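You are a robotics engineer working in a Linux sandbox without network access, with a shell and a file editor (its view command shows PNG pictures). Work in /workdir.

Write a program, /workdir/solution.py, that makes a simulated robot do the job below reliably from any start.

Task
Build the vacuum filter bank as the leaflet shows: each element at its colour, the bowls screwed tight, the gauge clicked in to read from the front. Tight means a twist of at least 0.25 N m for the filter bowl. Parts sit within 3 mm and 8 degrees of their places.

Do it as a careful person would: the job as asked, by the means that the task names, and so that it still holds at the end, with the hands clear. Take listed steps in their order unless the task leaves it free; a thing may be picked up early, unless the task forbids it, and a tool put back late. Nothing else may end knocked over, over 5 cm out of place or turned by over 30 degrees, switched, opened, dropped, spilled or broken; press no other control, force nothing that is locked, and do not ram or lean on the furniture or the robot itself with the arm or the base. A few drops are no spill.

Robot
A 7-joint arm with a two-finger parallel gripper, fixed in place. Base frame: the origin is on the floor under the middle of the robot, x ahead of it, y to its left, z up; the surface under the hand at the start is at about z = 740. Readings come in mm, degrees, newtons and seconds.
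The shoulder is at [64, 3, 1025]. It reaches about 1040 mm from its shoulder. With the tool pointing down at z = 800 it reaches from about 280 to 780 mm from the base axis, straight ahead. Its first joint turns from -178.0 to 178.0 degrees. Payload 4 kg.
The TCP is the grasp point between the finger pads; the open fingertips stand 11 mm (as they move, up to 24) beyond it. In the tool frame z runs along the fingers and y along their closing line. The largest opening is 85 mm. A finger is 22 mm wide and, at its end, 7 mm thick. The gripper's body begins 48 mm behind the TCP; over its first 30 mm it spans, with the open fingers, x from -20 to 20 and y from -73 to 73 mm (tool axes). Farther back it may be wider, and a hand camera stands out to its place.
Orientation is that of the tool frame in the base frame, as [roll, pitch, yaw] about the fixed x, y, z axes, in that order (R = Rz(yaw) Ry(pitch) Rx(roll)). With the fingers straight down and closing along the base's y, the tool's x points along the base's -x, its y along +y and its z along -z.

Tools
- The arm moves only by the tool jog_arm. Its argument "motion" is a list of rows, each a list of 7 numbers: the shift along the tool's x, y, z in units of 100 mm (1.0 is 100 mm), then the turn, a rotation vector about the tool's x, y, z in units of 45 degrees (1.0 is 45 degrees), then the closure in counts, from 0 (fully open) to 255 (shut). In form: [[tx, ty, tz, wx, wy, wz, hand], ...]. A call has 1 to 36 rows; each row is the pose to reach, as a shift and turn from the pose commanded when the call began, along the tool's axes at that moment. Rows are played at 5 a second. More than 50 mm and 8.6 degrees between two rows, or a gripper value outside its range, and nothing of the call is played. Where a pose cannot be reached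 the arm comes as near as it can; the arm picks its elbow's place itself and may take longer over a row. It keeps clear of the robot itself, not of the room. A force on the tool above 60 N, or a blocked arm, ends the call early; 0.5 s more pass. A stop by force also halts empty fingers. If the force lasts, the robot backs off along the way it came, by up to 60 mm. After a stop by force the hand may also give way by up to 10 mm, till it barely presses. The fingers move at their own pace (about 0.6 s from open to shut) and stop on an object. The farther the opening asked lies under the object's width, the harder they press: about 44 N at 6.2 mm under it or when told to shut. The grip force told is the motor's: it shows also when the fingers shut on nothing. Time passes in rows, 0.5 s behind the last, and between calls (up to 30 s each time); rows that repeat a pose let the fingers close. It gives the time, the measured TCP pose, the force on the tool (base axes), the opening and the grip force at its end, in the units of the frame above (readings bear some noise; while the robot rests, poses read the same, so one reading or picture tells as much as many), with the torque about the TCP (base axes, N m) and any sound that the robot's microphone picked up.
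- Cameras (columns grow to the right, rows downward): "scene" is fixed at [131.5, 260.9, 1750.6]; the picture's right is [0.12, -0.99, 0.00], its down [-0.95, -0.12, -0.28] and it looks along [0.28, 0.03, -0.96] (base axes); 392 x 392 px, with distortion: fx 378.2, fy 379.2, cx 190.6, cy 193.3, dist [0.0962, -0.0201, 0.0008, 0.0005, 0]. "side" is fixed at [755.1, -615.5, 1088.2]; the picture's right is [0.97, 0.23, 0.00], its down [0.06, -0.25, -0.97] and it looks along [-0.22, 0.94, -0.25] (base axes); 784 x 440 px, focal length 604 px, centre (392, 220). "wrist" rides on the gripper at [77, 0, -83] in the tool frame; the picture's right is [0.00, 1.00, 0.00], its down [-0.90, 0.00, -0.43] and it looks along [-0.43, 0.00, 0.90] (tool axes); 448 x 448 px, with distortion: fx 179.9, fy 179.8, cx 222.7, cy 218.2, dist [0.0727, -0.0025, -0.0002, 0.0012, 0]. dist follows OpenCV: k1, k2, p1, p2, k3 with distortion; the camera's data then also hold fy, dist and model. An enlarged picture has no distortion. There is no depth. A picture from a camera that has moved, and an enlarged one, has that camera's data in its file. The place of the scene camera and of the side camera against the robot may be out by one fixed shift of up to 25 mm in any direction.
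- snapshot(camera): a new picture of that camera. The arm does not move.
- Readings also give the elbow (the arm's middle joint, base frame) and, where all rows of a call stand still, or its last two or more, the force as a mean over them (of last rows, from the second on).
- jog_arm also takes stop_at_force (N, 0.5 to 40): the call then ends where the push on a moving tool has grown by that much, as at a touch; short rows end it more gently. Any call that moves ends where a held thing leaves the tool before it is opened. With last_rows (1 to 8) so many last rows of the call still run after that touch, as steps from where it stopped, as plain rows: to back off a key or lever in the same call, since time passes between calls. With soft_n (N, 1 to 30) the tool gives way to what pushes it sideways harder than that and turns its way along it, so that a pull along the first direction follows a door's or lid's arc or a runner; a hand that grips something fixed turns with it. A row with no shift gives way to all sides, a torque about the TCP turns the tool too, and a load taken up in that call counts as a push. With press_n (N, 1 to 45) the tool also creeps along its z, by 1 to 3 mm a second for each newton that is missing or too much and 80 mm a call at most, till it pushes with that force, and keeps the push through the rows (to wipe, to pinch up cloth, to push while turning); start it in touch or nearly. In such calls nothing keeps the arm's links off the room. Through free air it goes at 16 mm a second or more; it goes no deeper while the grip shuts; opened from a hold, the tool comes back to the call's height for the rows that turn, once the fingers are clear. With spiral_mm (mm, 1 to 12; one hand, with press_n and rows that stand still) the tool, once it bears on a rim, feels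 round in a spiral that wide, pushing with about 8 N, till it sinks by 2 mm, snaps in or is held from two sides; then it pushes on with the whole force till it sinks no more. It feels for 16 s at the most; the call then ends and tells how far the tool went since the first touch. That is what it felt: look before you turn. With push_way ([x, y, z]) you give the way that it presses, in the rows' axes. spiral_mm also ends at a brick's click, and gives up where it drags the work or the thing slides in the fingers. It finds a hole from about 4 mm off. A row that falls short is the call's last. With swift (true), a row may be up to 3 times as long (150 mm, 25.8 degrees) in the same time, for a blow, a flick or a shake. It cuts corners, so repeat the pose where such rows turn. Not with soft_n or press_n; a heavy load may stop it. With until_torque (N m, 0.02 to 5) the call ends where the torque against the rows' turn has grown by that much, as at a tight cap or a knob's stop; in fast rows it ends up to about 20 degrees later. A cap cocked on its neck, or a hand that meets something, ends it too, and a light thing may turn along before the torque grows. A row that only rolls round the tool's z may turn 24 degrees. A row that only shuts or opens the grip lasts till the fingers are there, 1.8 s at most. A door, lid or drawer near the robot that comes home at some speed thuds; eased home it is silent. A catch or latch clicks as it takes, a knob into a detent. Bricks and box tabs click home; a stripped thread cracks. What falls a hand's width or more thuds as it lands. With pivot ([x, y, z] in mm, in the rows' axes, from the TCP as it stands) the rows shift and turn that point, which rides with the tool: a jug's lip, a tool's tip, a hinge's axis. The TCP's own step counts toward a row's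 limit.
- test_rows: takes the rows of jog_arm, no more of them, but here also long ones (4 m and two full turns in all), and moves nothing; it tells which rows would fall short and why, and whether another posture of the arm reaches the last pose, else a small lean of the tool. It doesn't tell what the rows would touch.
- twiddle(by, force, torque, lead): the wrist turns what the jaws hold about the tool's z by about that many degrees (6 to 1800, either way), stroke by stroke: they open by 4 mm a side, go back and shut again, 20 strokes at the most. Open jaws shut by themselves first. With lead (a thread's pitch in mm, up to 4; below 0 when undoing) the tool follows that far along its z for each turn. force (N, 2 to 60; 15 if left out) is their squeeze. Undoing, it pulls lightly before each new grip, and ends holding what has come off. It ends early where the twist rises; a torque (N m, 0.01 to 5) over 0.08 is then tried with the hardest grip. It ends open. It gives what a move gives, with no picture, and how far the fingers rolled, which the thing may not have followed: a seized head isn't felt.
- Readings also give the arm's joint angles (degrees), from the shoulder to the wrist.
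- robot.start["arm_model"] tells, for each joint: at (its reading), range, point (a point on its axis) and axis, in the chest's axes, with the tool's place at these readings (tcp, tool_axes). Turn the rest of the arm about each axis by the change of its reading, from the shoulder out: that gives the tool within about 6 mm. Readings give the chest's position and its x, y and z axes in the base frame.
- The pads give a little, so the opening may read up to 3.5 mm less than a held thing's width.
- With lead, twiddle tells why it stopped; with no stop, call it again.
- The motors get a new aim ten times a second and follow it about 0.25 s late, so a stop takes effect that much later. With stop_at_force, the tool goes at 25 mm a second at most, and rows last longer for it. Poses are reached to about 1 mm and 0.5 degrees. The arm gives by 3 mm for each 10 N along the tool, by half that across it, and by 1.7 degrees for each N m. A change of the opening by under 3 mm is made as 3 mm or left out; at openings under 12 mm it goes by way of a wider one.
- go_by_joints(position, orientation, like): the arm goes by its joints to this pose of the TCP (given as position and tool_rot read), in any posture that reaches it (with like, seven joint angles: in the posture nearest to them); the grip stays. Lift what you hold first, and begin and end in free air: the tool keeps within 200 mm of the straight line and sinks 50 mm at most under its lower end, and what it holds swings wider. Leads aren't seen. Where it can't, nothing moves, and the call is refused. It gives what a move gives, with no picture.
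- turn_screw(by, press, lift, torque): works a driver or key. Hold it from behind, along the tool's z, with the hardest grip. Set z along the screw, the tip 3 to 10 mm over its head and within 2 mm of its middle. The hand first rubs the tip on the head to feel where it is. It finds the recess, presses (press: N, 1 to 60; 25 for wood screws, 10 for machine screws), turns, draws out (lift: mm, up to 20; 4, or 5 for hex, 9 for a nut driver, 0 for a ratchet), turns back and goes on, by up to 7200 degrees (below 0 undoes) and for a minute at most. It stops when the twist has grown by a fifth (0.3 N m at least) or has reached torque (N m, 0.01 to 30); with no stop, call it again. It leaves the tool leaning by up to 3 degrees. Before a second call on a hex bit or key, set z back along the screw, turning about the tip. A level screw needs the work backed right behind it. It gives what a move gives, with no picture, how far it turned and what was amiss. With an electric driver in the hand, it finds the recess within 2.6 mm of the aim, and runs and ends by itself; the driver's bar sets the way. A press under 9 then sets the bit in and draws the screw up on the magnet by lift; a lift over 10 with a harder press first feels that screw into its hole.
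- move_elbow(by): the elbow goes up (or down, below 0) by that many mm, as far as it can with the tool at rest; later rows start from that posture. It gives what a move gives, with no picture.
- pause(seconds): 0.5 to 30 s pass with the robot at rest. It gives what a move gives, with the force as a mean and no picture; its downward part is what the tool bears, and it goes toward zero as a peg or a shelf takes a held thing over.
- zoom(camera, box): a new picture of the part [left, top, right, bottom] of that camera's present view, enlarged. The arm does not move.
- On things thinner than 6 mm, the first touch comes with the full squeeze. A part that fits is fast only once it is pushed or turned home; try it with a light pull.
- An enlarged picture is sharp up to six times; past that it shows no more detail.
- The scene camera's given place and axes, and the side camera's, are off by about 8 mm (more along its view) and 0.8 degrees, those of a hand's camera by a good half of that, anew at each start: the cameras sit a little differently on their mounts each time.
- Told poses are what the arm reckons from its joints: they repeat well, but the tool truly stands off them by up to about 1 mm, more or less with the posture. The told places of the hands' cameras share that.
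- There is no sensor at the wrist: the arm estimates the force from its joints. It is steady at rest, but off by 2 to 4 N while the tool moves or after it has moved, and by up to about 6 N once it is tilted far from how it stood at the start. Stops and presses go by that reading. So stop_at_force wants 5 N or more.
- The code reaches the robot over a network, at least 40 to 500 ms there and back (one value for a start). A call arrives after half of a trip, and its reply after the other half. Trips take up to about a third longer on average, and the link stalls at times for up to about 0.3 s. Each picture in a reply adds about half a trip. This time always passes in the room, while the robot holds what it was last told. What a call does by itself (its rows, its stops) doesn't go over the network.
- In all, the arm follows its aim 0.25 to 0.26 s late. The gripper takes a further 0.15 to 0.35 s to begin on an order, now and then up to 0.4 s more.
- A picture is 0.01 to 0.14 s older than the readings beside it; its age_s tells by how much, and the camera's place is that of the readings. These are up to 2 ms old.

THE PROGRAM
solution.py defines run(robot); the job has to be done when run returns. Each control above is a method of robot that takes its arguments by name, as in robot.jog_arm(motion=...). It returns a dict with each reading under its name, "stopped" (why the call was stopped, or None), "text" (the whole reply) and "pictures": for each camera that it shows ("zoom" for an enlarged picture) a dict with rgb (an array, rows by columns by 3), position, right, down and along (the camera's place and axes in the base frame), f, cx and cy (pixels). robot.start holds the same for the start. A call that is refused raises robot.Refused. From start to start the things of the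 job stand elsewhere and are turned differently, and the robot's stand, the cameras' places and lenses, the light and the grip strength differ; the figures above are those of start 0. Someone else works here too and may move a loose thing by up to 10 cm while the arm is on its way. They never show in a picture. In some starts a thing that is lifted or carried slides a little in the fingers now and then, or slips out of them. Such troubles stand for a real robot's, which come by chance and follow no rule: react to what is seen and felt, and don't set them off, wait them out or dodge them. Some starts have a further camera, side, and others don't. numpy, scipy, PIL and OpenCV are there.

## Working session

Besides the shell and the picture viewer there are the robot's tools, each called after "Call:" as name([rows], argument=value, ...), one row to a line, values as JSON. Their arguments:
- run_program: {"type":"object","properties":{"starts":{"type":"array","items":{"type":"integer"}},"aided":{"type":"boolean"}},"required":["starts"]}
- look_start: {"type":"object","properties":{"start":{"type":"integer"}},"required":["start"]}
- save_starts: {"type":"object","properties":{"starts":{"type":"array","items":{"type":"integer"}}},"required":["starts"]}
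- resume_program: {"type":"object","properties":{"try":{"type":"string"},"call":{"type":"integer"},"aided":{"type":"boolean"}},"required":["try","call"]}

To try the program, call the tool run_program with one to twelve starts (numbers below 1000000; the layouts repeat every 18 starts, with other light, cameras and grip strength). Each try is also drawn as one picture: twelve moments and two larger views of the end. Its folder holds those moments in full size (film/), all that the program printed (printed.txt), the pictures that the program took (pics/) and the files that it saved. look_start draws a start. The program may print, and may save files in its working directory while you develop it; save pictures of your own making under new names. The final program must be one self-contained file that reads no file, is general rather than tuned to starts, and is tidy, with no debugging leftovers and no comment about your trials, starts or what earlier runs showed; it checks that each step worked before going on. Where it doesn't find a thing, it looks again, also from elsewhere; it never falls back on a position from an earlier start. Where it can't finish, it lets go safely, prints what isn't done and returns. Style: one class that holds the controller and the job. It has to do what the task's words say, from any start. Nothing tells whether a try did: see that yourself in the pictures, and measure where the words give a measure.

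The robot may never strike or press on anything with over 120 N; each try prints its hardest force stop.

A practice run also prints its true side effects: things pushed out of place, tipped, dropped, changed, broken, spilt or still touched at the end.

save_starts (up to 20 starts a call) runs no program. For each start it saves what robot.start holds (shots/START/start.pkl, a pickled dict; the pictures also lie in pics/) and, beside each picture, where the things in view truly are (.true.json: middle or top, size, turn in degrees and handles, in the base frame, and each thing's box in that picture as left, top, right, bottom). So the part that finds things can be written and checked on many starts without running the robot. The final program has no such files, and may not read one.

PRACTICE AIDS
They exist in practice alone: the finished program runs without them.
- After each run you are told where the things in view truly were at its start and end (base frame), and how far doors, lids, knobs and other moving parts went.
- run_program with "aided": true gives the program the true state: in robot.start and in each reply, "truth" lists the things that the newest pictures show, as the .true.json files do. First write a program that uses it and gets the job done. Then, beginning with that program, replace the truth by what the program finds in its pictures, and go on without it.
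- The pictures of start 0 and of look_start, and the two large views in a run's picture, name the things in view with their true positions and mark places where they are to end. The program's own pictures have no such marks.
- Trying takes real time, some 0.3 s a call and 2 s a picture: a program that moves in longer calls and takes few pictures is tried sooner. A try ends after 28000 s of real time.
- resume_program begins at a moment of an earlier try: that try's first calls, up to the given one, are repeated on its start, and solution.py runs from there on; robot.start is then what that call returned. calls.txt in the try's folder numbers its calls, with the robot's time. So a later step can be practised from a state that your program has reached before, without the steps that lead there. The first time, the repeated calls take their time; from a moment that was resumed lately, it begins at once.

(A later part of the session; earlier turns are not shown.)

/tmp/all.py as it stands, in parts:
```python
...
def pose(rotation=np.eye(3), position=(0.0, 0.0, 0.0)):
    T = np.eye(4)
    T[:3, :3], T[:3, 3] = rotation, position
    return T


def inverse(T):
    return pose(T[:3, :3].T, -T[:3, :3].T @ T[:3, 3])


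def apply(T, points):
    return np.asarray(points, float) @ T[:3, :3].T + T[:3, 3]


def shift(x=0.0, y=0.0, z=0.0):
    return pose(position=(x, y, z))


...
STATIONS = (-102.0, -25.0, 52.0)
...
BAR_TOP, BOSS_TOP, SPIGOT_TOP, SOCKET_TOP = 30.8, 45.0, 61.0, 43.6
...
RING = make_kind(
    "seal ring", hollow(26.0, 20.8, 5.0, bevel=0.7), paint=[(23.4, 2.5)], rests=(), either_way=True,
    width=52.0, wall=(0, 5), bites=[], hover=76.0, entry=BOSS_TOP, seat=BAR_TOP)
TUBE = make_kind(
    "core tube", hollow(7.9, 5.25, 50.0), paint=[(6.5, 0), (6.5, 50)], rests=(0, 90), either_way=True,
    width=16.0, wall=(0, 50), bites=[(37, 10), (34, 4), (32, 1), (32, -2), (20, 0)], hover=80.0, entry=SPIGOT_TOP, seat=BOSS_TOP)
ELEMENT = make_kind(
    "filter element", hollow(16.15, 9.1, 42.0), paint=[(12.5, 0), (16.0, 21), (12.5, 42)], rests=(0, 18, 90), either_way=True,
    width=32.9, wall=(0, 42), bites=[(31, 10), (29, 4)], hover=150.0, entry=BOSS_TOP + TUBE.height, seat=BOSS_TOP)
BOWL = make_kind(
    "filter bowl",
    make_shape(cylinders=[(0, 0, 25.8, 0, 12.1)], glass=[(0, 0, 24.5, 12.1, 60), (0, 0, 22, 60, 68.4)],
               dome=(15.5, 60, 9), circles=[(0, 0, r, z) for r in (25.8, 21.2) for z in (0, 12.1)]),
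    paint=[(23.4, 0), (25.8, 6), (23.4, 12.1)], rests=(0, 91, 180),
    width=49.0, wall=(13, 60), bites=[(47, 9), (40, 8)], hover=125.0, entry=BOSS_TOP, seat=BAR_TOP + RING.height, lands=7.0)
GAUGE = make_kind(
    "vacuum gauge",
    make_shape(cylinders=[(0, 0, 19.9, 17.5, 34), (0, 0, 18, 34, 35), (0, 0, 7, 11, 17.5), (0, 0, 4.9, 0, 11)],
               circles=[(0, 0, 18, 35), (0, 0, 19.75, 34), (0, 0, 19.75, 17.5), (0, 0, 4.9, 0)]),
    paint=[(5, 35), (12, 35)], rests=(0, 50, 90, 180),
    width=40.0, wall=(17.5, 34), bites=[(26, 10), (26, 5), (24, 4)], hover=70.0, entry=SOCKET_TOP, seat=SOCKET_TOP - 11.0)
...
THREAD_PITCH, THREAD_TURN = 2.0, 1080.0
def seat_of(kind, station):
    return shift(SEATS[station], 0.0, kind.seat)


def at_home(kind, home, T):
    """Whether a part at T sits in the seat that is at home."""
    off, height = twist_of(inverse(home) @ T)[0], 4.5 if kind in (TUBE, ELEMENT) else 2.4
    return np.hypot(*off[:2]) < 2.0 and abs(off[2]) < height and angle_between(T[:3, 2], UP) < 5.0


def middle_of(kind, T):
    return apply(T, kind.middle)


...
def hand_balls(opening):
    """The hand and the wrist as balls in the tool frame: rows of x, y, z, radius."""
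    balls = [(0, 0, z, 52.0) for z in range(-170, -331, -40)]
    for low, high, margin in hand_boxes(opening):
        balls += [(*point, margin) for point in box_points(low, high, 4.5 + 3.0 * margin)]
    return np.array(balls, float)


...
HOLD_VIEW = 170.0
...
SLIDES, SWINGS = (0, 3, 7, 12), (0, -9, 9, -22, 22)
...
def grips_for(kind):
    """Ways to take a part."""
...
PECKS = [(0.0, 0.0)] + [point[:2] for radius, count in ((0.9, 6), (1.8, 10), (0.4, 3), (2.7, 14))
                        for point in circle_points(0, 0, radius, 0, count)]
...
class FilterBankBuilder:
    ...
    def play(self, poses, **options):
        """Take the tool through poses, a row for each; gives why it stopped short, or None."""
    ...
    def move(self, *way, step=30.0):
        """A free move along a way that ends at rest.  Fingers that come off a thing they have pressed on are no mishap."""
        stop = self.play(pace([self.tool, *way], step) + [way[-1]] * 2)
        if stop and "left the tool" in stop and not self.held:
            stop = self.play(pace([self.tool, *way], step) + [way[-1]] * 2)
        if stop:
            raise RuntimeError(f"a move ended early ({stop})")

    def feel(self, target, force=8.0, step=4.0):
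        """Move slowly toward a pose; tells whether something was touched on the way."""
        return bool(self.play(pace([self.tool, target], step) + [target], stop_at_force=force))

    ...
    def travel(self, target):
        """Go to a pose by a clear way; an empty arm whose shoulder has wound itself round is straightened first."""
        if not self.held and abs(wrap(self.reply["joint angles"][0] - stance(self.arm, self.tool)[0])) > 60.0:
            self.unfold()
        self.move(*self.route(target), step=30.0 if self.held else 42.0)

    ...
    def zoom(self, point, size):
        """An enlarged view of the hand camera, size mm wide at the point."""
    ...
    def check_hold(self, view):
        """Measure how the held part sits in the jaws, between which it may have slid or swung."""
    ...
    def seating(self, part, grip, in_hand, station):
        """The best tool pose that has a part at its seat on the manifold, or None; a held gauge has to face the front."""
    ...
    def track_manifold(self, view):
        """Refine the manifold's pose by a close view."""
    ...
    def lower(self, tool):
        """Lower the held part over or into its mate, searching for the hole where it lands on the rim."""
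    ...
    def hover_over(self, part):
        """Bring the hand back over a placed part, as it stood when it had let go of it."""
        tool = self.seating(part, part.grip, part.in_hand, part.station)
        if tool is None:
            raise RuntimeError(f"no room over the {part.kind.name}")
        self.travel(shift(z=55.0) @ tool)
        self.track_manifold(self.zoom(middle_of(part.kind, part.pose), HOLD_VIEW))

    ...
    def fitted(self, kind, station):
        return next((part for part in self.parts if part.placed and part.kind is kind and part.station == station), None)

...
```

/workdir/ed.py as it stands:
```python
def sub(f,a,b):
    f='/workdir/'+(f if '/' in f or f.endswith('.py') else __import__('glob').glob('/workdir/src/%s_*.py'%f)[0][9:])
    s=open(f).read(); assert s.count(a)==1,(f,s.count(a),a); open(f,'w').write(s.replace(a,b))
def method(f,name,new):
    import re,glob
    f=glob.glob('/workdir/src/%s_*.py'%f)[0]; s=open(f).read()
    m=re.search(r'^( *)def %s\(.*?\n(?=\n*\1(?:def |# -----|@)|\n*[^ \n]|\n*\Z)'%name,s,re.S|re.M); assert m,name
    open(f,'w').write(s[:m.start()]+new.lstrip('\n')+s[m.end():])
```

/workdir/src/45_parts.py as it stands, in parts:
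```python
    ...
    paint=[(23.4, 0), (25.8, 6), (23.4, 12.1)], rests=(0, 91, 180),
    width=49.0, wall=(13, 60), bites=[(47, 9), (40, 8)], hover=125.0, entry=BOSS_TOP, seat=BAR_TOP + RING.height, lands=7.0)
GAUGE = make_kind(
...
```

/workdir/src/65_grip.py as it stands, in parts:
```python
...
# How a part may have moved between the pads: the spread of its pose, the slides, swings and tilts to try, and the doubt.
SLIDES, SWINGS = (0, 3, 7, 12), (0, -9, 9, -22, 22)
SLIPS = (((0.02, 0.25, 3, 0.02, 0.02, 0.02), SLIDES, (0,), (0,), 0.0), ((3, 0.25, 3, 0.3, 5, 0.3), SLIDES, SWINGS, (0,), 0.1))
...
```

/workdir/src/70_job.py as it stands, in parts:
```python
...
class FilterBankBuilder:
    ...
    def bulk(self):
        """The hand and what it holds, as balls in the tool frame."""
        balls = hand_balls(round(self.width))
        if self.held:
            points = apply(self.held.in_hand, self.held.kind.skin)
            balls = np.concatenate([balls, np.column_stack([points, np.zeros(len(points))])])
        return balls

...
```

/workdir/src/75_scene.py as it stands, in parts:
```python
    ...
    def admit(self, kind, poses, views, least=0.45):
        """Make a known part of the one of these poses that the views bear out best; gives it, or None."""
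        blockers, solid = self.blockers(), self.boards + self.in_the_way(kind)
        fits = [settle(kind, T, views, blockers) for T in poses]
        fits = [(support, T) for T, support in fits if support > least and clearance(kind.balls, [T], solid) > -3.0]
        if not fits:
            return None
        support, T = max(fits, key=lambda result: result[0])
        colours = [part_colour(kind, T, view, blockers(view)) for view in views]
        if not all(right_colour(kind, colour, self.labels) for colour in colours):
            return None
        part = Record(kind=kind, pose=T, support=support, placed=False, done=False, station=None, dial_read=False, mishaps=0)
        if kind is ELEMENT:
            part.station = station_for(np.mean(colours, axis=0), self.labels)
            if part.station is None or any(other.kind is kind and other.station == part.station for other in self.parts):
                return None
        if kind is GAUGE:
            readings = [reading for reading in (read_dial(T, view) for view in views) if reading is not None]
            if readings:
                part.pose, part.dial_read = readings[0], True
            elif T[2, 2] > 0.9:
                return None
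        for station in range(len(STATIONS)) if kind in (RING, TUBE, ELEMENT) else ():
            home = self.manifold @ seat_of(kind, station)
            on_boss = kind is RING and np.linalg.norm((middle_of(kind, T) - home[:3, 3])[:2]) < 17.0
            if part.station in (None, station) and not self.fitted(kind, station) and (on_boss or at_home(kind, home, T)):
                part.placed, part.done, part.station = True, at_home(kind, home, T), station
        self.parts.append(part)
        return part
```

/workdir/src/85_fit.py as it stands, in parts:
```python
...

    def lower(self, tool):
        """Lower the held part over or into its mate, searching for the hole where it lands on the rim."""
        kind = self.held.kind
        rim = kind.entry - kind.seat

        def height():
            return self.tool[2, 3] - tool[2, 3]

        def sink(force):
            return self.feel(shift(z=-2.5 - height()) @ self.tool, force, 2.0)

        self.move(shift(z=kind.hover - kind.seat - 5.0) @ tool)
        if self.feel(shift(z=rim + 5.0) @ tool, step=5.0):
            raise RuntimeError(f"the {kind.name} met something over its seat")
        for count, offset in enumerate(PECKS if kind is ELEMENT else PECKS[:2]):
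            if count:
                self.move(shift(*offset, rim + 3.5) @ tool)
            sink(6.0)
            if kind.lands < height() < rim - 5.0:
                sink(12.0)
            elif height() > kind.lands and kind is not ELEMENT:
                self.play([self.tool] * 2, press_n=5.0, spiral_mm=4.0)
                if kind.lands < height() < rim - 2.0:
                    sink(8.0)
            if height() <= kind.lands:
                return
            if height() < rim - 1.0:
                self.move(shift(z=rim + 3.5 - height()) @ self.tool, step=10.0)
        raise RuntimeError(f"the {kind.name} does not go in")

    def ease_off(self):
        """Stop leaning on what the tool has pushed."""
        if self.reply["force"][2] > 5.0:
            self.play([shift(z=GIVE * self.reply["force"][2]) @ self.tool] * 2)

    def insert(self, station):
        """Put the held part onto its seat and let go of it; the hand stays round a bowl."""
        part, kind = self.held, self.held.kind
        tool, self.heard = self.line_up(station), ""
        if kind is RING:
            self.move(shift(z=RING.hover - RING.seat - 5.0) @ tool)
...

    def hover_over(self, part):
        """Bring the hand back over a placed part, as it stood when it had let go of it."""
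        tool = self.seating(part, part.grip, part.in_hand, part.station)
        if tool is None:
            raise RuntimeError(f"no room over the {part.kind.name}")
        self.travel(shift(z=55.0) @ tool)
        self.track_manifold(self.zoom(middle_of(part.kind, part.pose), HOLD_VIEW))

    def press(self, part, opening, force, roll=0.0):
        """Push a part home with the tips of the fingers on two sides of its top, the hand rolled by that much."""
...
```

View /workdir/runs/049_start76/film.png

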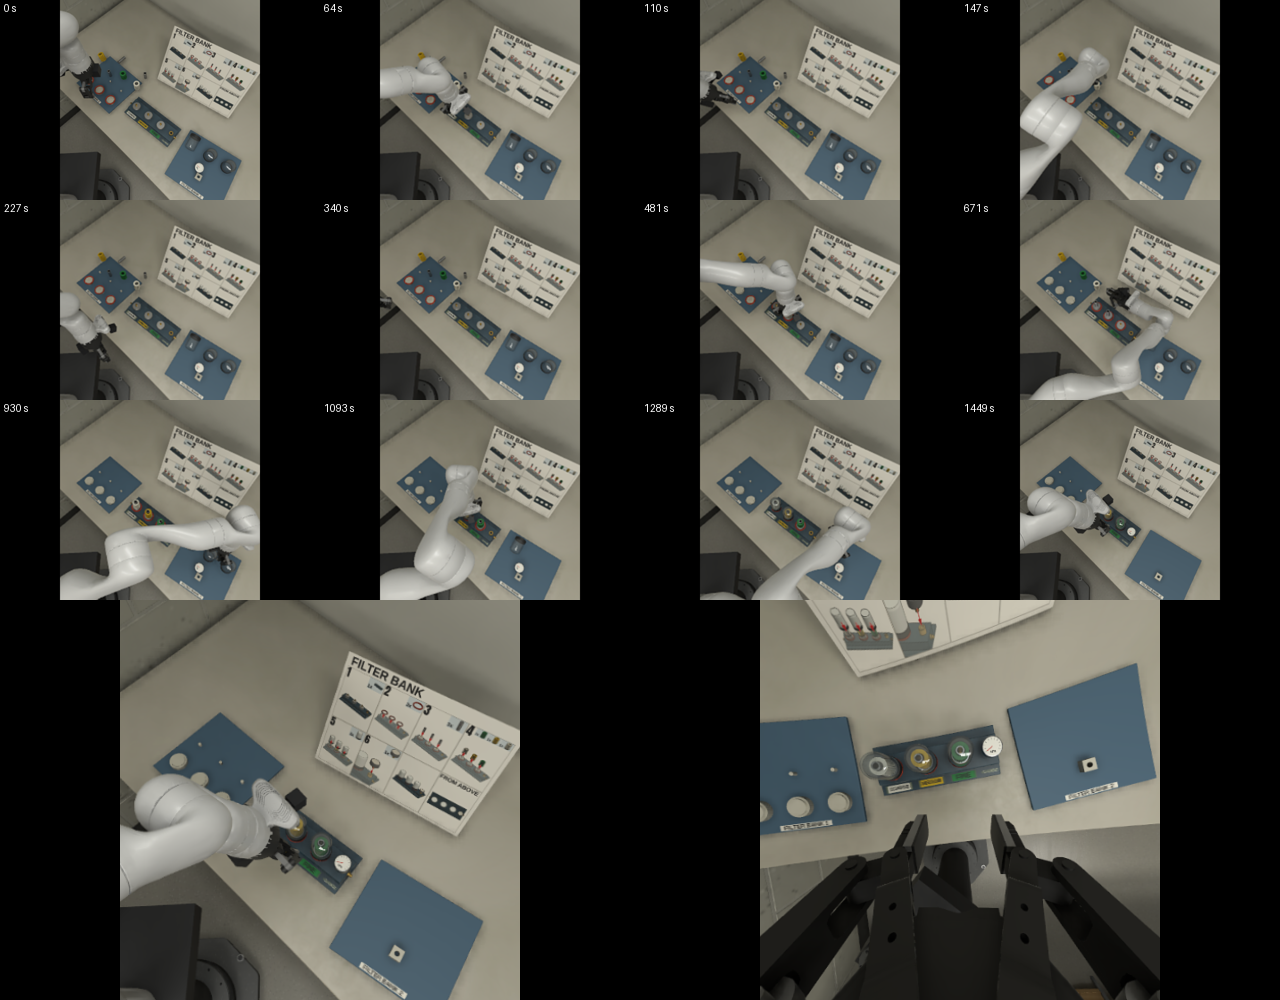

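View /workdir/runs/049_start79/film.png

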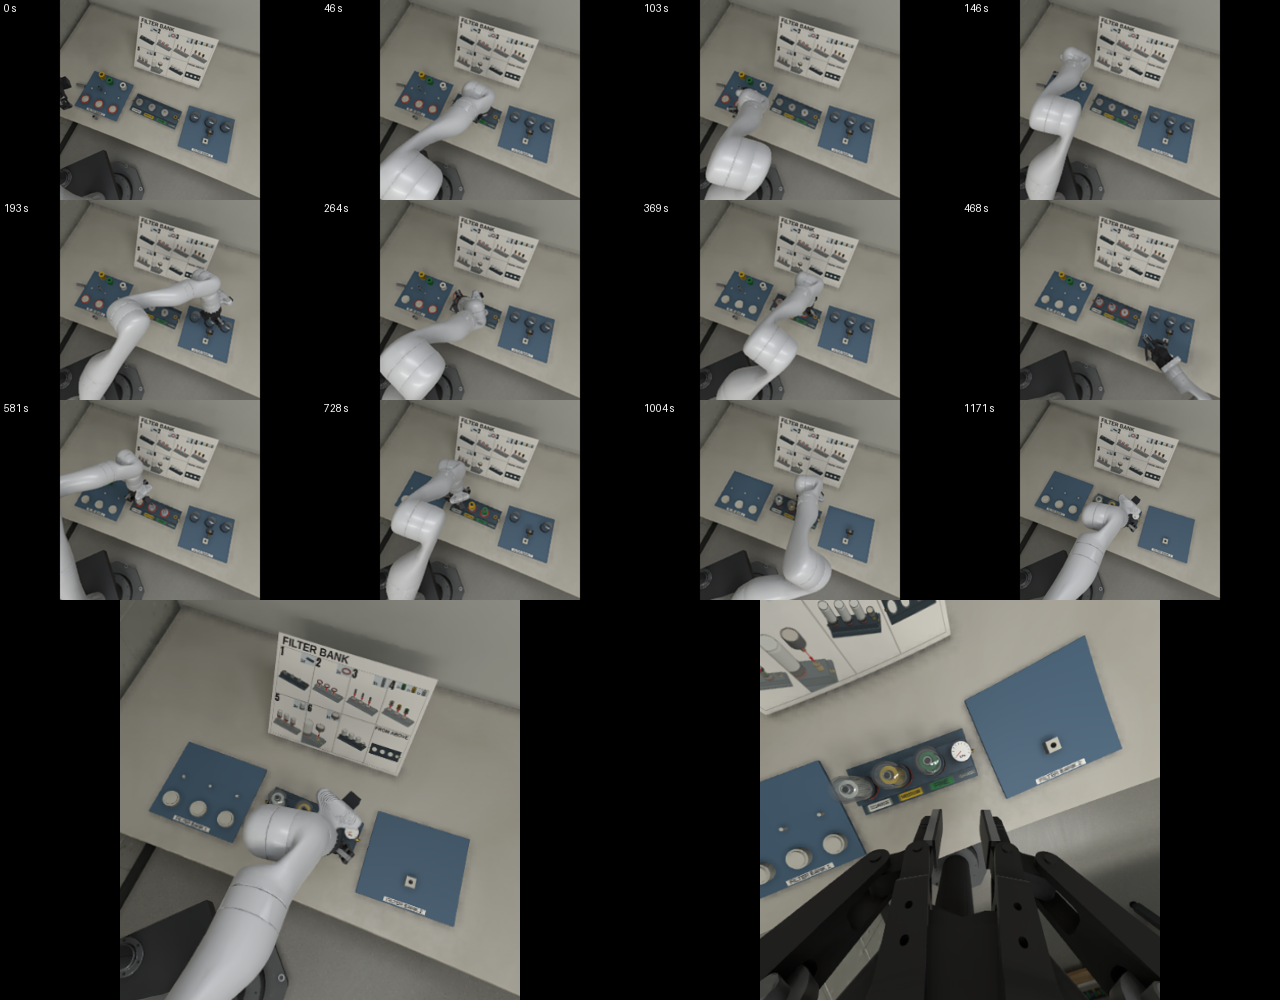

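```bash
cd /workdir && grep -n "install filter bowl" runs/049_start49/log.txt; awk '/install filter bowl 0/{f=1} f' runs/049_start49/log.txt | grep -v twist | head -70 | cut -c1-210
```

```text
131:[ 738 c293 #97] == install filter bowl 0
146:[ 815 c312 #101] == install filter bowl 0
150:[ 820 c315 #102] == install filter bowl 0
171:[ 914 c353 #113] == install filter bowl 1
187:[1050 c394 #116] == install filter bowl 2
210:[1189 c440 #119] == install filter bowl 0
[ 738 c293 #97] == install filter bowl 0
[ 738 c293 #97] grip filter bowl at [699. 203. 748.] stance [18, 670, 807, 0, 0, -7] lean 0 w 49.0 True 0.1s
[ 745 c295 #98] confirm 0.53 [0.1, 0.3, -0.0]
[ 754 c299 #99] ref moved 0.47 [0.1, -0.67, 0.05] w 48.9 27.8
[ 763 c302 #100] hold 0.41 foot moved [-0.07, -0.07, 9.24] y -0.0 swing [0.0, -0.0, 0.0] w 48.3 27.7
[ 763 c302 #100] track 0.93 [-0.2, 0.3, 0.4] [0.0, 0.0, -0.0]
[ 765 c304 #101] hold 0.42 foot moved [-0.0, -0.02, -0.05] y -0.02 swing [0.0, -0.0, 0.0] w 48.3 27.3
[ 765 c304 #101] track 0.92 [0.2, -0.0, -0.1] [0.0, 0.0, 0.0]
[ 774 c307 #101]    ! [416.7, 500.0, 856.7] F [-0.8, -0.3, -0.8] w 48.3 stopped in row 5: TOUCH
[ 791 c308 #101]    ! [414.8, 500.1, 856.3] F [0.8, -4.6, 4.8] w 48.3 the tool went since the first touch: [-1.8, 0.1, -0.3]
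[ 794 c310 #101]    ! [414.9, 500.2, 856.2] F [-0.2, -4.7, 2.0] w 48.3 stopped in row 5: TOUCH
[ 811 c311 #101]    ! [412.7, 498.7, 856.0] F [2.0, 1.1, 2.4] w 48.3 the tool went since the first touch: [-2.2, -1.4, -0.3]
[ 811 c311 #101] lower filter bowl calls 7 at [-1.0, 3.8, -12.3]
[ 811 c311 #101] !! TROUBLE in install : the filter bowl does not go in 
[ 811 c311 #101] print: trouble: the filter bowl does not go in
[ 815 c312 #101] == install filter bowl 0
[ 817 c313 #101]    ! [414.7, 499.5, 930.8] F [-0.2, -0.3, -1.9] w 48.3 heard: thud
[ 817 c314 #102] !! TROUBLE in install : the filter bowl is not seen in the hand 
[ 817 c314 #102] print: trouble: the filter bowl is not seen in the hand
[ 820 c315 #102] == install filter bowl 0
[ 820 c315 #102] set_down filter bowl
[ 824 c317 #103] hold 0.48 foot moved [-15.12, 0.37, 7.04] y 0.22 swing [-0.2, -14.5, -0.0] w 48.3 27.8
[ 838 c322 #103] forget filter bowl
[ 844 c326 #105] examine filter bowl [553. 181. 782.] -> ([552.2, 181.1, 782.2], 'tilt', 0.0, 0.63, None, False, False)
[ 844 c326 #105] survey begins {} [553.09748789 180.82306284 740.        ]
[ 844 c326 #105] survey: boards [(True, array([232., 615.])), (False, array([661., 163.]))] lacking [0, 0, 0, 0, 0]
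[ 844 c326 #105] grip filter bowl at [760. 145. 748.] stance [12, 712, 807, 0, -15, -1] lean 15 w 49.0 False 0.1s
[ 851 c328 #106] confirm 0.52 [0.2, 0.0, -0.0]
[ 861 c332 #107] ref moved 0.43 [0.56, -0.45, 0.2] w 48.9 27.8
[ 864 c333 #107] set_down filter bowl
[ 868 c335 #108] hold 0.53 foot moved [-0.0, 0.03, -0.17] y 0.08 swing [-0.0, 0.0, -0.0] w 48.9 27.9
[ 877 c338 #108]    ! [684.2, 59.8, 807.7] F [-0.9, -1.0, 0.5] w 48.9 stopped in row 12: TOUCH
[ 882 c340 #108] forget filter bowl
[ 888 c344 #110] examine filter bowl [687.  60. 782.] -> ([687.2, 60.2, 782.2], 'tilt', 0.0, 0.63, None, False, False)
[ 888 c344 #110] grip filter bowl at [687.  60. 748.] stance [5, 630, 807, 0, 0, 0] lean 0 w 49.0 True 0.1s
[ 895 c346 #111] confirm 0.58 [0.3, -0.1, -0.0]
[ 905 c350 #112] ref moved 0.49 [0.18, 0.75, 0.05] w 48.9 28.2
[ 914 c353 #113] hold 0.45 foot moved [-0.0, -0.04, 0.13] y 0.03 swing [0.0, 0.0, 0.0] w 48.9 27.9
[ 914 c353 #113] !! TROUBLE in install : the manifold is not where it was 
[ 914 c353 #113] print: trouble: the manifold is not where it was
[ 914 c353 #113] == install filter bowl 1
[ 935 c357 #115] track 0.87 [-0.1, -0.4, -1.8] [-0.0, 0.0, 0.0]
[ 940 c359 #116] hold 0.45 foot moved [-0.0, 0.04, 0.3] y 0.07 swing [-0.0, -0.0, -0.0] w 48.9 28.2
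[ 940 c359 #116] track 0.85 [0.8, 0.3, 0.5] [0.0, 0.0, -0.2]
[ 949 c362 #116]    ! [440.1, 476.4, 844.1] F [1.0, -1.4, 0.1] w 48.9 stopped in row 7: TOUCH
[ 949 c362 #116] lower filter bowl calls 3 at [1.1, -0.3, -6.7]
[1034 c387 #116]    ! [438.6, 482.2, 829.7] F [-0.8, 0.2, -0.5] w 49.2 stopped in row 11: the torque grew by the amount asked; the commanded pose is now the measured one
[1046 c392 #116]    ! [441.2, 478.5, 836.4] F [0.4, 0.1, 1.5] w 48.9 stopped in row 3: the torque grew by the amount asked; the commanded pose is now the measured one
[1046 c392 #116] screwed True 1106
[1050 c394 #116] == install filter bowl 2
[1050 c394 #116] survey begins {} [687.81075934  59.67331497 740.        ]
[1050 c394 #116] survey: boards [(True, array([232., 615.])), (False, array([661., 163.]))] lacking [0, 0, 0, 0, 0]
[1050 c394 #116] grip filter bowl at [637. 262. 748.] stance [24, 633, 807, 0, 0, -1] lean 0 w 49.0 True 0.1s
[1056 c396 #117] confirm 0.54 [0.2, -0.1, -0.0]
[1066 c400 #118] ref moved 0.49 [0.35, 0.12, -0.01] w 49.2 27.8
[1075 c403 #119] hold 0.53 foot moved [-0.0, -0.03, 0.08] y -0.0 swing [0.0, 0.0, 0.0] w 49.2 27.5
[1075 c403 #119] track 0.84 [-1.5, 1.0, -0.7] [0.0, 0.0, -0.5]
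[1084 c406 #119]    ! [492.4, 422.7, 842.4] F [0.3, -4.0, 1.0] w 49.2 stopped in row 7: TOUCH
[1084 c406 #119] lower filter bowl calls 3 at [-0.1, -1.1, -6.8]
[1134 c422 #119]    ! [493.9, 424.3, 832.4] F [0.2, -1.6, 0.2] w 49.2 stopped in row 18: the torque grew by the amount asked; the commanded pose is now the measured one
[1174 c433 #119]    ! [492.4, 426.2, 830.1] F [0.6, -0.3, 0.7] w 48.3 stopped in row 6: the torque grew by the amount asked; the commanded pose is now the measured one
[1185 c438 #119]    ! [494.1, 423.9, 835.4] F [-1.9, 1.6, -1.1] w 48.3 stopped in row 4: the torque grew by the amount asked; the commanded pose is now the measured one
[1185 c438 #119] screwed True 1094
[1189 c440 #119] == install filter bowl 0
[1189 c440 #119] grip filter bowl at [552. 181. 748.] stance [20, 524, 807, 0, 0, 7] lean 0 w 49.0 True 0.1s
[1195 c442 #120] confirm 0.6 [0.2, 0.1, -0.0]
[1205 c446 #121] ref moved 0.49 [-0.04, 0.47, 0.2] w 49.2 27.2
[1213 c449 #122] hold 0.44 foot moved [-0.0, 0.0, 0.17] y -0.01 swing [0.0, 0.0, 0.0] w 49.2 28.1
[1213 c449 #122] track 0.92 [-0.9, 1.3, 2.3] [-0.0, 0.0, -0.3]
[1222 c452 #122]    ! [388.2, 535.9, 845.1] F [0.8, -2.6, -0.2] w 49.2 stopped in row 6: TOUCH
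```

```bash
cd /workdir && cat src/20_cam.py src/40_models.py; grep -h "lower filter bowl" runs/04[0-9]_*/log.txt | awk '{print $NF, $(NF-4)}' | tr -d ']' | sort -n | awk '{printf "%s(%s) ", $1,$2}'
```

```text
# ---------------------------------------------------------------- cameras

def told_camera(picture):
    """Pose of a picture's camera as told: x right, y down, z along the view."""
    u, _, vt = np.linalg.svd(np.array([picture["right"], picture["down"], picture["along"]], float).T)
    return pose(u @ vt, picture["position"])


def make_view(picture, camera):
    """A picture, freed of distortion, with its lens data, its camera's pose and its colour gradients."""
    rgb = np.asarray(picture["rgb"], np.float32)
    focal = np.array([picture["f"], picture.get("fy", picture["f"])], float)
    centre = np.array([picture["cx"], picture["cy"]], float) - 0.5
    shown = np.ones(rgb.shape[:2], np.float32)
    if "dist" in picture:
        lens = np.array([[focal[0], 0, centre[0]], [0, focal[1], centre[1]], [0, 0, 1]])
        maps = cv2.initUndistortRectifyMap(lens, np.array(picture["dist"], float), None, lens,
                                           rgb.shape[1::-1], cv2.CV_32FC1)
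        rgb = cv2.remap(rgb, *maps, cv2.INTER_LINEAR, borderMode=cv2.BORDER_REPLICATE)
        shown = cv2.remap(shown, *maps, cv2.INTER_NEAREST)
    tone = cv2.GaussianBlur(np.sqrt(rgb + 4.0), (0, 0), 0.8)
    gx, gy = (cv2.Scharr(tone, cv2.CV_32F, dx, 1 - dx, scale=1 / 32) for dx in (1, 0))
    grain = float(np.percentile(np.sqrt((gx ** 2 + gy ** 2).sum(2)), 35))
    return Record(rgb=rgb, open=shown, gx=gx, gy=gy, faint=max(0.06, 2.2 * grain), camera=camera,
                  size=np.array(rgb.shape[1::-1]), focal=focal, centre=centre)


def project(view, points, camera=None):
    """Pixels of base-frame points; points behind the camera land far outside."""
    camera = view.camera if camera is None else camera
    v = (np.asarray(points, float) - camera[:3, 3]) @ camera[:3, :3]
    return view.centre + view.focal * v[..., :2] / np.maximum(v[..., 2:], 1e-3)


def on_level(view, pixels, z):
    """Where the rays of pixels meet the level plane at height z."""
    flat = (np.asarray(pixels, float) - view.centre) / view.focal
    rays = np.concatenate([flat, np.ones_like(flat[..., :1])], -1) @ view.camera[:3, :3].T
    return view.camera[:3, 3] + rays * (z - view.camera[2, 3]) / np.minimum(rays[..., 2:], -0.02)


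def inside(view, pixels, margin=2.0):
    return np.all((pixels >= margin) & (pixels <= view.size - 1 - margin), axis=-1)


def sample(image, pixels):
    """Bilinear samples of an image at an array of pixels."""
    flat = np.clip(pixels, -1e4, 1e4).reshape(1, -1, 2).astype(np.float32)
    parts = [cv2.remap(image, flat[:, k:k + 30000], None, cv2.INTER_LINEAR, borderMode=cv2.BORDER_REPLICATE)[0]
             for k in range(0, flat.shape[1], 30000)]
    values = np.concatenate(parts) if parts else np.zeros((0,) + image.shape[2:], image.dtype)
    return values.reshape(pixels.shape[:-1] + image.shape[2:])


# ---------------------------------------------------------------- the things of the job
# Manifold, boards and leaflet: x to the right and y to the back as seen from the front, z up from the table.
# Parts: z along the axis, from the end that goes down.

TABLE_Z = 740.0
BOARD_TOP, STAND_TOP = 8.0, 18.0
STATIONS = (-102.0, -25.0, 52.0)
SOCKET_X = 114.9
SEATS, SOCKET = (*STATIONS, SOCKET_X), len(STATIONS)
BAR_TOP, BOSS_TOP, SPIGOT_TOP, SOCKET_TOP = 30.8, 45.0, 61.0, 43.6


def label_points(x):
    """Points of a station's label that its writing leaves free."""
    return np.array([(x + dx, y, 8.2) for dx in np.linspace(-25, 25, 7) for y in (-50.8, -37.4)])


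MANIFOLD = make_shape(
    cylinders=[c for x in STATIONS for c in ((x, 0, 20.4, BAR_TOP, 42.6), (x, 0, 18.55, 42.6, BOSS_TOP),
                                             (x, 0, 4.76, BOSS_TOP, 59.7))] + [(SOCKET_X, 0, 9.6, BAR_TOP, SOCKET_TOP)],
    circles=[c for x in STATIONS for c in ((x, 0, 20.4, 42.6), (x, 0, 18.55, BOSS_TOP), (x, 0, 4.76, 59.7))]
    + [(SOCKET_X, 0, 9.6, SOCKET_TOP), (SOCKET_X, 0, 5.37, SOCKET_TOP)],
    boxes=[((-134.3, -31.2, 8), (132.5, 31.2, BAR_TOP)), ((-141.5, -56, 0), (137.5, 55.5, 7.5))],
    lines=[line for x in STATIONS for line in rectangle(x - 28, x + 28, -52.5, -35.7, 8.2)]
    + rectangle(-141.5, 137.5, -56, 55.5, 7.5))

BOARD = make_shape(boxes=[((-130, -120, 0), (130, 120, BOARD_TOP))],
                   lines=rectangle(-129.8, 129.8, -119.8, 119.8, 7.75) + rectangle(-55.1, 55.1, -117.3, -105, 8.1))
BOARD_RIM = make_shape(boxes=[((x0, y0, 0), (x1, y1, BOARD_TOP)) for (x0, y0, _), (x1, y1, _) in rectangle(-130, 130, -120, 120, 0)])
BOARD_LABEL = ((-55, -117, 0), (55, -105, BOARD_TOP))
RING_STANDS = make_shape(
    cylinders=[c for x in (-85, 0, 85) for c in ((x, -66, 23, 8, 15), (x, -66, 18, 15, 21), (x, 8, 4.5, 8, 17.5))],
    circles=[(x, -66, 18.1, 21) for x in (-85, 0, 85)], boxes=[BOARD_LABEL])
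GAUGE_BLOCK = make_shape(cylinders=[(0, -50, 17.5, 8, 22)], boxes=[BOARD_LABEL])

LEAFLET_LEAN = turn(x=62.0)
LEAFLET = make_shape(
    boxes=[((-210, 0, -6), (210, 300, -0.5)), ((-150, 40, -120), (150, 240, -6))],
    lines=rectangle(-210, 210, 0, 300, 0) + [((-202, y, 0), (202, y, 0)) for y in (136, 264)]
    + [((x, 8, 0), (x, 264, 0)) for x in (-101, 0, 101)])
-12.3(7) -11.5(7) -6.9(3) -6.9(3) -6.9(4) -6.8(3) -6.7(3) -6.7(3) -6.7(8) -6.6(3) -6.3(3) -6.3(3) -6.3(3) -6.2(3) -6.2(3) -6.2(3) -6.1(3) -6.1(3) -6.1(3) -6.1(3) -6.0(3) -6.0(3) -6.0(3) -6.0(3) -6.0(3) -5.9(3) -5.8(3) -5.8(3) -5.8(3) -5.8(3) -5.8(3) -5.7(3) -5.7(3) -5.7(3) -5.7(3) -5.7(3) -5.6(3) -5.6(3) -5.6(3) -5.6(3) -5.6(3) -5.5(3) -5.5(3) -5.5(3) -5.5(3) -5.5(3) -5.5(3) -5.5(3) -5.5(3) -5.5(3) -5.5(3) -5.5(3) -5.5(3) -5.5(3) -5.5(3) -5.5(3) -5.4(3) -5.4(3) -5.4(3) -5.4(3) -5.4(3) -5.4(3) -5.4(3) -5.4(3) -5.4(3) -5.4(3) -5.3(3) -5.3(3) -5.3(3) -5.3(3) -5.3(3) -5.3(3) -5.3(3) -5.3(3) -5.3(3) -5.3(3) -5.3(3) -5.3(3) -5.3(3) -5.3(3) -5.3(3) -5.3(3) -5.3(3) -5.3(3) -5.3(3) -5.2(3) -5.2(3) -5.2(3) -5.2(3) -5.2(3) -5.2(3) -5.2(3) -5.2(3) -5.2(3) -5.2(3) -5.2(3) -5.2(3) -5.2(3) -5.2(3) -5.2(3) -5.2(3) -5.2(3) -5.2(3) -5.2(3) -5.2(3) -5.1(3) -5.1(3) -5.1(3) -5.1(3) -5.1(3) -5.1(3) -5.1(3) -5.1(3) -5.1(3) -5.1(3) -5.1(3) -5.1(3) -5.1(3) -5.1(3) -5.1(3) -5.1(3) -5.1(3) -5.1(3) -5.0(3) -5.0(3) -5.0(3) -5.0(3) -5.0(3) -5.0(3) -5.0(3) -5.0(3) -5.0(3) -5.0(3) -5.0(3) -5.0(3) -5.0(3) -4.9(3) -4.9(3) -4.9(3) -4.9(3) -4.9(3) -4.9(3) -4.9(3) -4.9(3) -4.9(3) -4.9(3) -4.8(3) -4.8(3) -4.8(3) -4.8(3) -4.7(3) -4.7(3) -4.7(3) -4.7(3) -4.7(3) -4.7(3) -4.6(3) -4.6(3) -4.6(3) -4.6(3) -4.5(3) -4.5(3) -4.5(3) -4.4(3) -4.3(3) -4.3(3) -4.2(3) -4.0(3) 
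```

```bash
cd /workdir && cat ed.py && cat > /tmp/e1.py <<'EOF'
exec(open('/workdir/ed.py').read())
method('85','lower','''    def lower(self, tool):
        """Lower the held part over or into its mate, searching for the hole where it lands on the rim."""
        kind = self.held.kind
        rim = kind.entry - kind.seat

        def height():
            return self.tool[2, 3] - tool[2, 3]

        def sink(force):
            return self.feel(shift(z=-2.5 - height()) @ self.tool, force, 2.0)

        self.move(shift(z=kind.hover - kind.seat - 5.0) @ tool)
        if not self.feel(shift(z=rim + 5.0) @ tool, step=5.0):
            sink(6.0)
        if height() > kind.lands:
            tool = shift(z=self.slide_in_hand()) @ tool
        if height() > rim + 4.0:
            raise RuntimeError(f"the {kind.name} met something over its seat")
        for count, offset in enumerate(PECKS if kind is ELEMENT else PECKS[:2]):
            if count:
                self.move(shift(*offset, rim + 3.5) @ tool)
                sink(6.0)
            if kind.lands < height() < rim - 5.0:
                sink(12.0)
            elif height() > kind.lands and kind is not ELEMENT:
                self.play([self.tool] * 2, press_n=5.0, spiral_mm=4.0)
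                if kind.lands < height() < rim - 2.0:
                    sink(8.0)
            if height() <= kind.lands:
                return
            if height() < rim - 1.0:
                self.move(shift(z=rim + 3.5 - height()) @ self.tool, step=10.0)
        raise RuntimeError(f"the {kind.name} does not go in")

    def slide_in_hand(self):
        """How far the held part is seen to have slid down between the pads since the last look at it."""
        part = self.held
        before = self.tool @ part.in_hand
        with contextlib.suppress(RuntimeError):
            self.check_hold(self.zoom(middle_of(part.kind, before), HOLD_VIEW))
        slide = before[2, 3] - (self.tool @ part.in_hand)[2, 3]
        return slide if slide > 1.5 else 0.0
''')
method('85','hover_over','''    def hover_over(self, part):
        """Bring the hand over a placed part, in line with its axis."""
        grip = next(grip for grip in grips_for(part.kind) if grip.lean == 0)
        tool = self.seating(part, grip, inverse(grip.pose), part.station)
        if tool is None:
            raise RuntimeError(f"no room over the {part.kind.name}")
        self.travel(shift(z=55.0) @ tool)
        self.track_manifold(self.zoom(middle_of(part.kind, part.pose), HOLD_VIEW))
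''')
sub('45','seat=BAR_TOP + RING.height, lands=7.0','seat=BAR_TOP + RING.height, lands=8.0')
sub('65','SLIDES, SWINGS = (0, 3, 7, 12),','SLIDES, SWINGS = (0, 3, 7, 12, 16, 20),')
sub('70','''        """The hand and what it holds, as balls in the tool frame."""
        balls = hand_balls(round(self.width))
        if self.held:
            points = apply(self.held.in_hand, self.held.kind.skin)
''','''        """The hand and what it holds, with room for that to slide, as balls in the tool frame."""
        balls = hand_balls(round(self.width))
        if self.held:
            points = np.concatenate([apply(shift(z=slide) @ self.held.in_hand, self.held.kind.skin) for slide in (0, 15)])
''')
sub('75','''        part = Record(kind=kind, pose=T, support=support, placed=False, done=False, station=None, dial_read=False, mishaps=0)
''','''        part = Record(kind=kind, pose=T, support=support, placed=False, done=False, station=None,
                      dial_read=False, turned=0.0, mishaps=0)
''')
sub('75','''        for station in range(len(STATIONS)) if kind in (RING, TUBE, ELEMENT) else ():
            home = self.manifold @ seat_of(kind, station)
            on_boss = kind is RING and np.linalg.norm((middle_of(kind, T) - home[:3, 3])[:2]) < 17.0
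            if part.station in (None, station) and not self.fitted(kind, station) and (on_boss or at_home(kind, home, T)):
                part.placed, part.done, part.station = True, at_home(kind, home, T), station
        self.parts.append(part)
        return part
''','''        for station in range(len(STATIONS)) if kind is not GAUGE else ():
            if part.station in (None, station) and not self.fitted(kind, station):
                self.claim_seat(part, station)
        self.parts.append(part)
        return part

    def claim_seat(self, part, station):
        """Count a found part as placed if it is at a station's seat, or has only to be pressed or screwed home."""
        kind, home = part.kind, self.manifold @ seat_of(part.kind, station)
        off = apply(inverse(home) @ part.pose, kind.middle) - kind.middle
        if kind is BOWL and np.hypot(*off[:2]) < 4.0 and off[2] < BOWL.lands and part.pose[2, 2] > 0.99:
            part.pose, part.placed, part.station = home, True, station
            part.turned = float(np.clip(THREAD_TURN - 360.0 * (off[2] - 1.5) / THREAD_PITCH, 0.0, THREAD_TURN))
        elif at_home(kind, home, part.pose) or (kind is RING and np.hypot(*off[:2]) < 17.0):
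            part.placed, part.done, part.station = True, at_home(kind, home, part.pose), station
''')
EOF
python3 /tmp/e1.py && cat devres.py && cat src/50_find.py | sed -n 1,200p
```

```text
def sub(f,a,b):
    f='/workdir/'+(f if '/' in f or f.endswith('.py') else __import__('glob').glob('/workdir/src/%s_*.py'%f)[0][9:])
    s=open(f).read(); assert s.count(a)==1,(f,s.count(a),a); open(f,'w').write(s.replace(a,b))
def method(f,name,new):
    import re,glob
    f=glob.glob('/workdir/src/%s_*.py'%f)[0]; s=open(f).read()
    m=re.search(r'^( *)def %s\(.*?\n(?=\n*\1(?:def |# -----|@)|\n*[^ \n]|\n*\Z)'%name,s,re.S|re.M); assert m,name
    open(f,'w').write(s[:m.start()]+new.lstrip('\n')+s[m.end():])
UNTIL='core tube'
def rings_done(d,n):
    rings=[p for p in d.parts if p.kind is RING]
    for k,p in enumerate(rings[:n]): p.pose,p.placed,p.done,p.station=d.manifold@seat_of(RING,k),True,True,k
    return rings[n:]
def RESUME(robot):
    t=robot.start['time']
    def A(d): d.forget(rings_done(d,2)[0]); d.astray=np.array([521.,388.,740.])
    def B(d): d.forget(rings_done(d,2)[0]); d.astray=np.array([401.,278.,740.])
    def C(d):
        p=rings_done(d,1)[0]; g=ring_grips()[4]; g.direct=True; p.grip=g; p.in_hand=facing_hand(RING,inverse(g.pose)); d.held=p; d.opening=0.
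    if abs(t-518)<2: return '045_start49',102,206,A
    if abs(t-435)<2: return '045_start65',90,154,B
    if abs(t-391)<2: return '044_start49',102,139,C


# ---------------------------------------------------------------- finding things in pictures

def colour_at(view, points):
    return sample(view.rgb, project(view, points))


def label_colours(view, T):
    """The colour of each station's label, for a manifold at T."""
    eye, colours = apply(inverse(T), view.camera[:3, 3]), []
    for points in map(label_points, STATIONS):
        hidden = hidden_by(MANIFOLD, points, eye)
        colours.append(np.median(colour_at(view, apply(T, points if hidden.all() else points[~hidden])), axis=0))
    return np.array(colours)


def level_places(view, step, mask=None, z=TABLE_Z):
    """Places on the table, step pixels apart, that the view shows (where a mask is set)."""
    pixels = np.stack(np.meshgrid(np.arange(0, view.size[0], step), np.arange(0, view.size[1], step)), -1)
    pixels = pixels.reshape(-1, 2)
    if mask is not None:
        pixels = pixels[sample(mask.astype(np.float32), pixels) > 0.5]
    places = on_level(view, pixels, z)
    places[:, 2] = TABLE_Z
    distance = np.hypot(places[:, 0], places[:, 1])
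    return places[(distance > 240) & (distance < 1020) & (places[:, 0] > -0.35 * distance)]


def find_level(shape, view, places, yaws, lean=np.eye(4), loose=0.01):
    """Poses of a large thing that stands level on the table, the best borne out first: (support, pose)."""
    scale = float(pixels_per_mm(view, places.mean(0))) if len(places) else 1.0
    attitudes, blockers, results = [turn(z=yaw) @ lean for yaw in yaws], [view.hand], []
    for _, T in search(shape, attitudes, places, view, direction_map(view, max(1.5, 3 * scale)), 8, 25.0):
        T = fit(shape, T, [view], (15, 15, loose, 0.01, 0.01, 5), (8, 6, 4, 3, 2), lambda _: blockers)
        results.append((edge_support(shape, T, view, blockers, tolerance=1.5), T))
    return sorted(results, key=lambda result: -result[0])


def find_manifold(view, least):
    """The manifold's pose in a wide view, with at least that support and a label at each station, or None."""
    step = max(3, int(6 * pixels_per_mm(view, on_level(view, view.size / 2, TABLE_Z))))
    for support, T in find_level(MANIFOLD, view, level_places(view, step), range(0, 360, 5), loose=15.0):
        labels = label_colours(view, T) + 3.0
        bare = colour_at(view, apply(T, [((a + b) / 2, -44, 8) for a, b in zip(STATIONS, STATIONS[1:])])).mean(0) + 3.0
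        contrasts = np.linalg.norm(np.log(labels / bare), axis=1)
        if support > least and contrasts.min() > 0.2 and np.ptp(tint(labels), axis=0).min() > 0.3:
            return T
    return None


def calibrate(views, poses, T, blockers):
    """Fit the hand camera's true seat and the manifold's pose T to views of it from several sides.

    poses: the manifold's pose as each view alone shows it.  Gives the seat, in the told camera's frame, and T.
    """
    spread, state = (8, 8, 12, 1, 1, 1, 20, 20, 2, 0.05, 0.05, 5), np.zeros(12)

    def unpack(v):
        return shift(*v[:3]) @ turn(*v[3:6]), shift(*v[6:9]) @ T @ turn(*v[9:])

    for reach in (1.5, 1.2, 1.0, 0.7):
        matches = [match_edges(MANIFOLD, at, view, blockers(view), reach) for view, at in zip(views, poses)]
        local = [apply(inverse(at), match.points) for match, at in zip(matches, poses)]

        def residuals(step):
            seat, placed = unpack(state + step)
            return np.concatenate([misfit(match, apply(placed, points), match.view.told @ seat)
                                   for match, points in zip(matches, local)])

        for width in (4.0, 1.0, 0.4):
            state = state + robust_step(residuals, np.concatenate([m.weights for m in matches]), spread, state, width)
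        seat, placed = unpack(state)
        poses = [placed] * len(views)
        for view in views:
            view.camera = view.told @ seat
    return seat, placed


def ground(points, fixtures):
    """The height of what lies under each point: the table or a fixed thing on it."""
    z = np.full(len(points), TABLE_Z)
    for shape, T in fixtures:
        local = apply(inverse(T), points)[:, :2]
        for low, high in shape.boxes:
            over = np.all((local > low[:2]) & (local < high[:2]), axis=1)
            z[over] = np.maximum(z[over], TABLE_Z + high[2])
    return z


def tint(colour):
    """A colour's red and blue against its green, whatever its brightness."""
    red, green, blue = np.moveaxis(np.asarray(colour) + 0.02, -1, 0)
    return np.stack([np.log(red / green), np.log(blue / green)], -1)


def part_colour(kind, T, view, blockers=()):
    """The colour that a part at T shows, or None where its coloured surface is out of sight."""
    points = apply(T, kind.paint[~hidden_by(kind.shape, kind.paint, apply(inverse(T), view.camera[:3, 3]))])
    points = points[unhidden(view, points, blockers)] if len(points) else points
    return np.median(colour_at(view, points), axis=0) if len(points) > 5 else None


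def white_of(labels):
    return labels[labels.min(1).argmax()]


def station_for(colour, labels):
    """The number of the station whose label has this colour, or a paler one of its hue; None if there is none."""
    white = white_of(labels)
    wanted, shown = tint(labels / white), tint(colour / white)
    wanted *= np.clip(wanted @ shown / ((wanted ** 2).sum(1) + 1e-6), 1.0, 3.0)[:, None]
    gaps = np.linalg.norm(shown - wanted, axis=1) / (0.25 + 0.4 * np.linalg.norm(wanted, axis=1))
    k = int(gaps.argmin())
    return k if gaps[k] < 1 and colour.max() > 0.3 * labels[k].max() else None


def right_colour(kind, colour, labels):
    """Whether a part of that kind can have the colour, in the light that the labels show."""
    if colour is None:
        return kind in (RING, TUBE, GAUGE)
    if kind is ELEMENT:
        return station_for(colour, labels) is not None
    shade = colour / white_of(labels)
    plain = kind is RING or np.linalg.norm(tint(shade)) < 0.45
    return plain and (shade.mean() < 0.9 if kind is BOWL else shade.mean() > 0.3 if kind is GAUGE else True)


def perforation(T, view, blockers):
    """How plainly the rows of holes of a core tube at T show, from 0 to 1; None where its side does not."""
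    eye = apply(inverse(T), view.camera[:3, 3])
    angles = math.atan2(eye[1], eye[0]) + np.radians(np.arange(-50, 51, 5.0))[:, None]
    heights = np.arange(6.0, TUBE.height - 6.0, HOLE_PITCH / 8)
    points = apply(T, np.stack(np.broadcast_arrays(8.0 * np.cos(angles), 8.0 * np.sin(angles), heights), -1))
    pixels, seen = project(view, points), unhidden(view, points.reshape(-1, 3), blockers).reshape(points.shape[:2])
    seen = seen[:, :-8] & seen[:, 4:-4] & seen[:, 8:]
    if seen.mean() < 0.25 or np.linalg.norm(pixels[:, 8:] - pixels[:, :-8], axis=2).mean() < 4.5:
        return None
    tone = np.log(sample(view.rgb, pixels).mean(2) + 10.0)
    half, full = (np.mean((tone[:, :-8] - other)[seen] ** 2) for other in (tone[:, 4:-4], tone[:, 8:]))
    return float(max(half - full, 0.0) / (half + full + 0.004))


def part_support(kind, T, view, blockers, tolerance=0.5):
    """How well a view bears out a part at T: by its edges and, for a core tube, by its holes."""
    support = edge_support(kind.shape, T, view, blockers, tolerance)
    holes = perforation(T, view, blockers) if kind is TUBE and support > 0.15 else None
    return support if holes is None else support * min(0.3 + 1.5 * holes, 1.25)


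def find_parts(kind, view, fixtures, labels, blockers=(), near=None, within=None):
    """Poses in which a view may show a part of that kind, the best borne out first: (support, pose)."""
    scale = float(pixels_per_mm(view, on_level(view, view.size / 2, TABLE_Z)))
    field, blockers, found = direction_map(view, max(1.0, 1.2 * scale)), [view.hand, *blockers], []
    busy = cv2.blur(np.abs(field[1:-1, 1:-1]), (1 + int(1.3 * kind.width * scale),) * 2) > 0.06
    for tilt in kind.rests:
        rest, level = set_on_origin(kind, turn(y=tilt)) @ turn(y=tilt), tilt % 180 == 0
        step = max(2, round((1.8 if level and kind is TUBE else 2.8) * scale))
        places = level_places(view, step, busy, TABLE_Z + 4 + apply(rest, kind.middle)[2])
        if near is not None:
            places = places[np.linalg.norm(places[:, :2] - near[:2], axis=1) < within]
        places[:, 2] = ground(places, fixtures)
        count = 1 + int(35 * math.sin(math.radians(tilt))) // (2 if kind.either_way and tilt == 90 else 1)
        attitudes = [turn(z=yaw) @ rest for yaw in np.arange(count) / count * (180 if kind.either_way and tilt == 90 else 360)]
        for _, T in search(kind.shape, attitudes, places, view, field, 5, 0.6 * kind.width):
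            rise, lean = (2.0 * scale, 0.01) if level else (0.5, 0.5) if kind is TUBE else (2.0 * scale, 4.0)
            T = fit(kind.shape, T, [view], (4, 4, rise, lean, lean, 6), (3, 2, 1.5, 1), lambda _: blockers, kind.middle)
            if right_colour(kind, part_colour(kind, T, view, blockers), labels):
                found.append((part_support(kind, T, view, blockers, 0.6) * (1 - tilt / 900), T))
    return sorted(found, key=lambda result: -result[0])


def red_of(view, labels):
    """Where a view shows the red that only the rings have."""
    return view.open * (tint((view.rgb + 5.0) / white_of(labels))[..., 0] > 0.5)


def red_share(T, view, labels):
    """How much of the wall of a ring at T is red in a view; this holds up where it is seen edge on."""
    return float(sample(red_of(view, labels), project(view, apply(T, RING.paint))).mean())


def red_patches(view, labels):
    """The places where a wide view shows about as much red as a ring has: (support, point)."""
    stats = cv2.connectedComponentsWithStats(red_of(view, labels).astype(np.uint8))[2][1:]
    points = on_level(view, stats[:, :2] + stats[:, 2:4] / 2, TABLE_Z + 20.0)
    areas = stats[:, 4] / pixels_per_mm(view, points) ** 2
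    return [(min(area, 800.0) / 400.0, point) for area, point in zip(areas, points) if 100.0 < area < 2600.0]


def find_ring(views, labels, near):
    """The pose near a point in which a ring's wall runs best through the red of the views, and the share of red."""
    reds = [(view, red_of(view, labels), float(pixels_per_mm(view, near))) for view in views]
    wall = RING.paint[::2] - RING.middle
    centre, across, heights = np.array([*near[:2], TABLE_Z + 36.0]), np.arange(-6, 7), np.arange(-8, 9)
    attitudes = [turn(z=yaw) @ turn(y=tilt) for tilt in range(0, 91, 15)
                 for yaw in np.linspace(0, 360, 1 + int(23 * math.sin(math.radians(tilt))), endpoint=False)]
    for step in (4.5, 2.0, 0.8):
        centres = centre + step * np.array(list(itertools.product(across, across, heights)))
        blurred = [(view, cv2.GaussianBlur(red, (0, 0), (1.2 + 0.25 * step) * scale)) for view, red, scale in reds]
```

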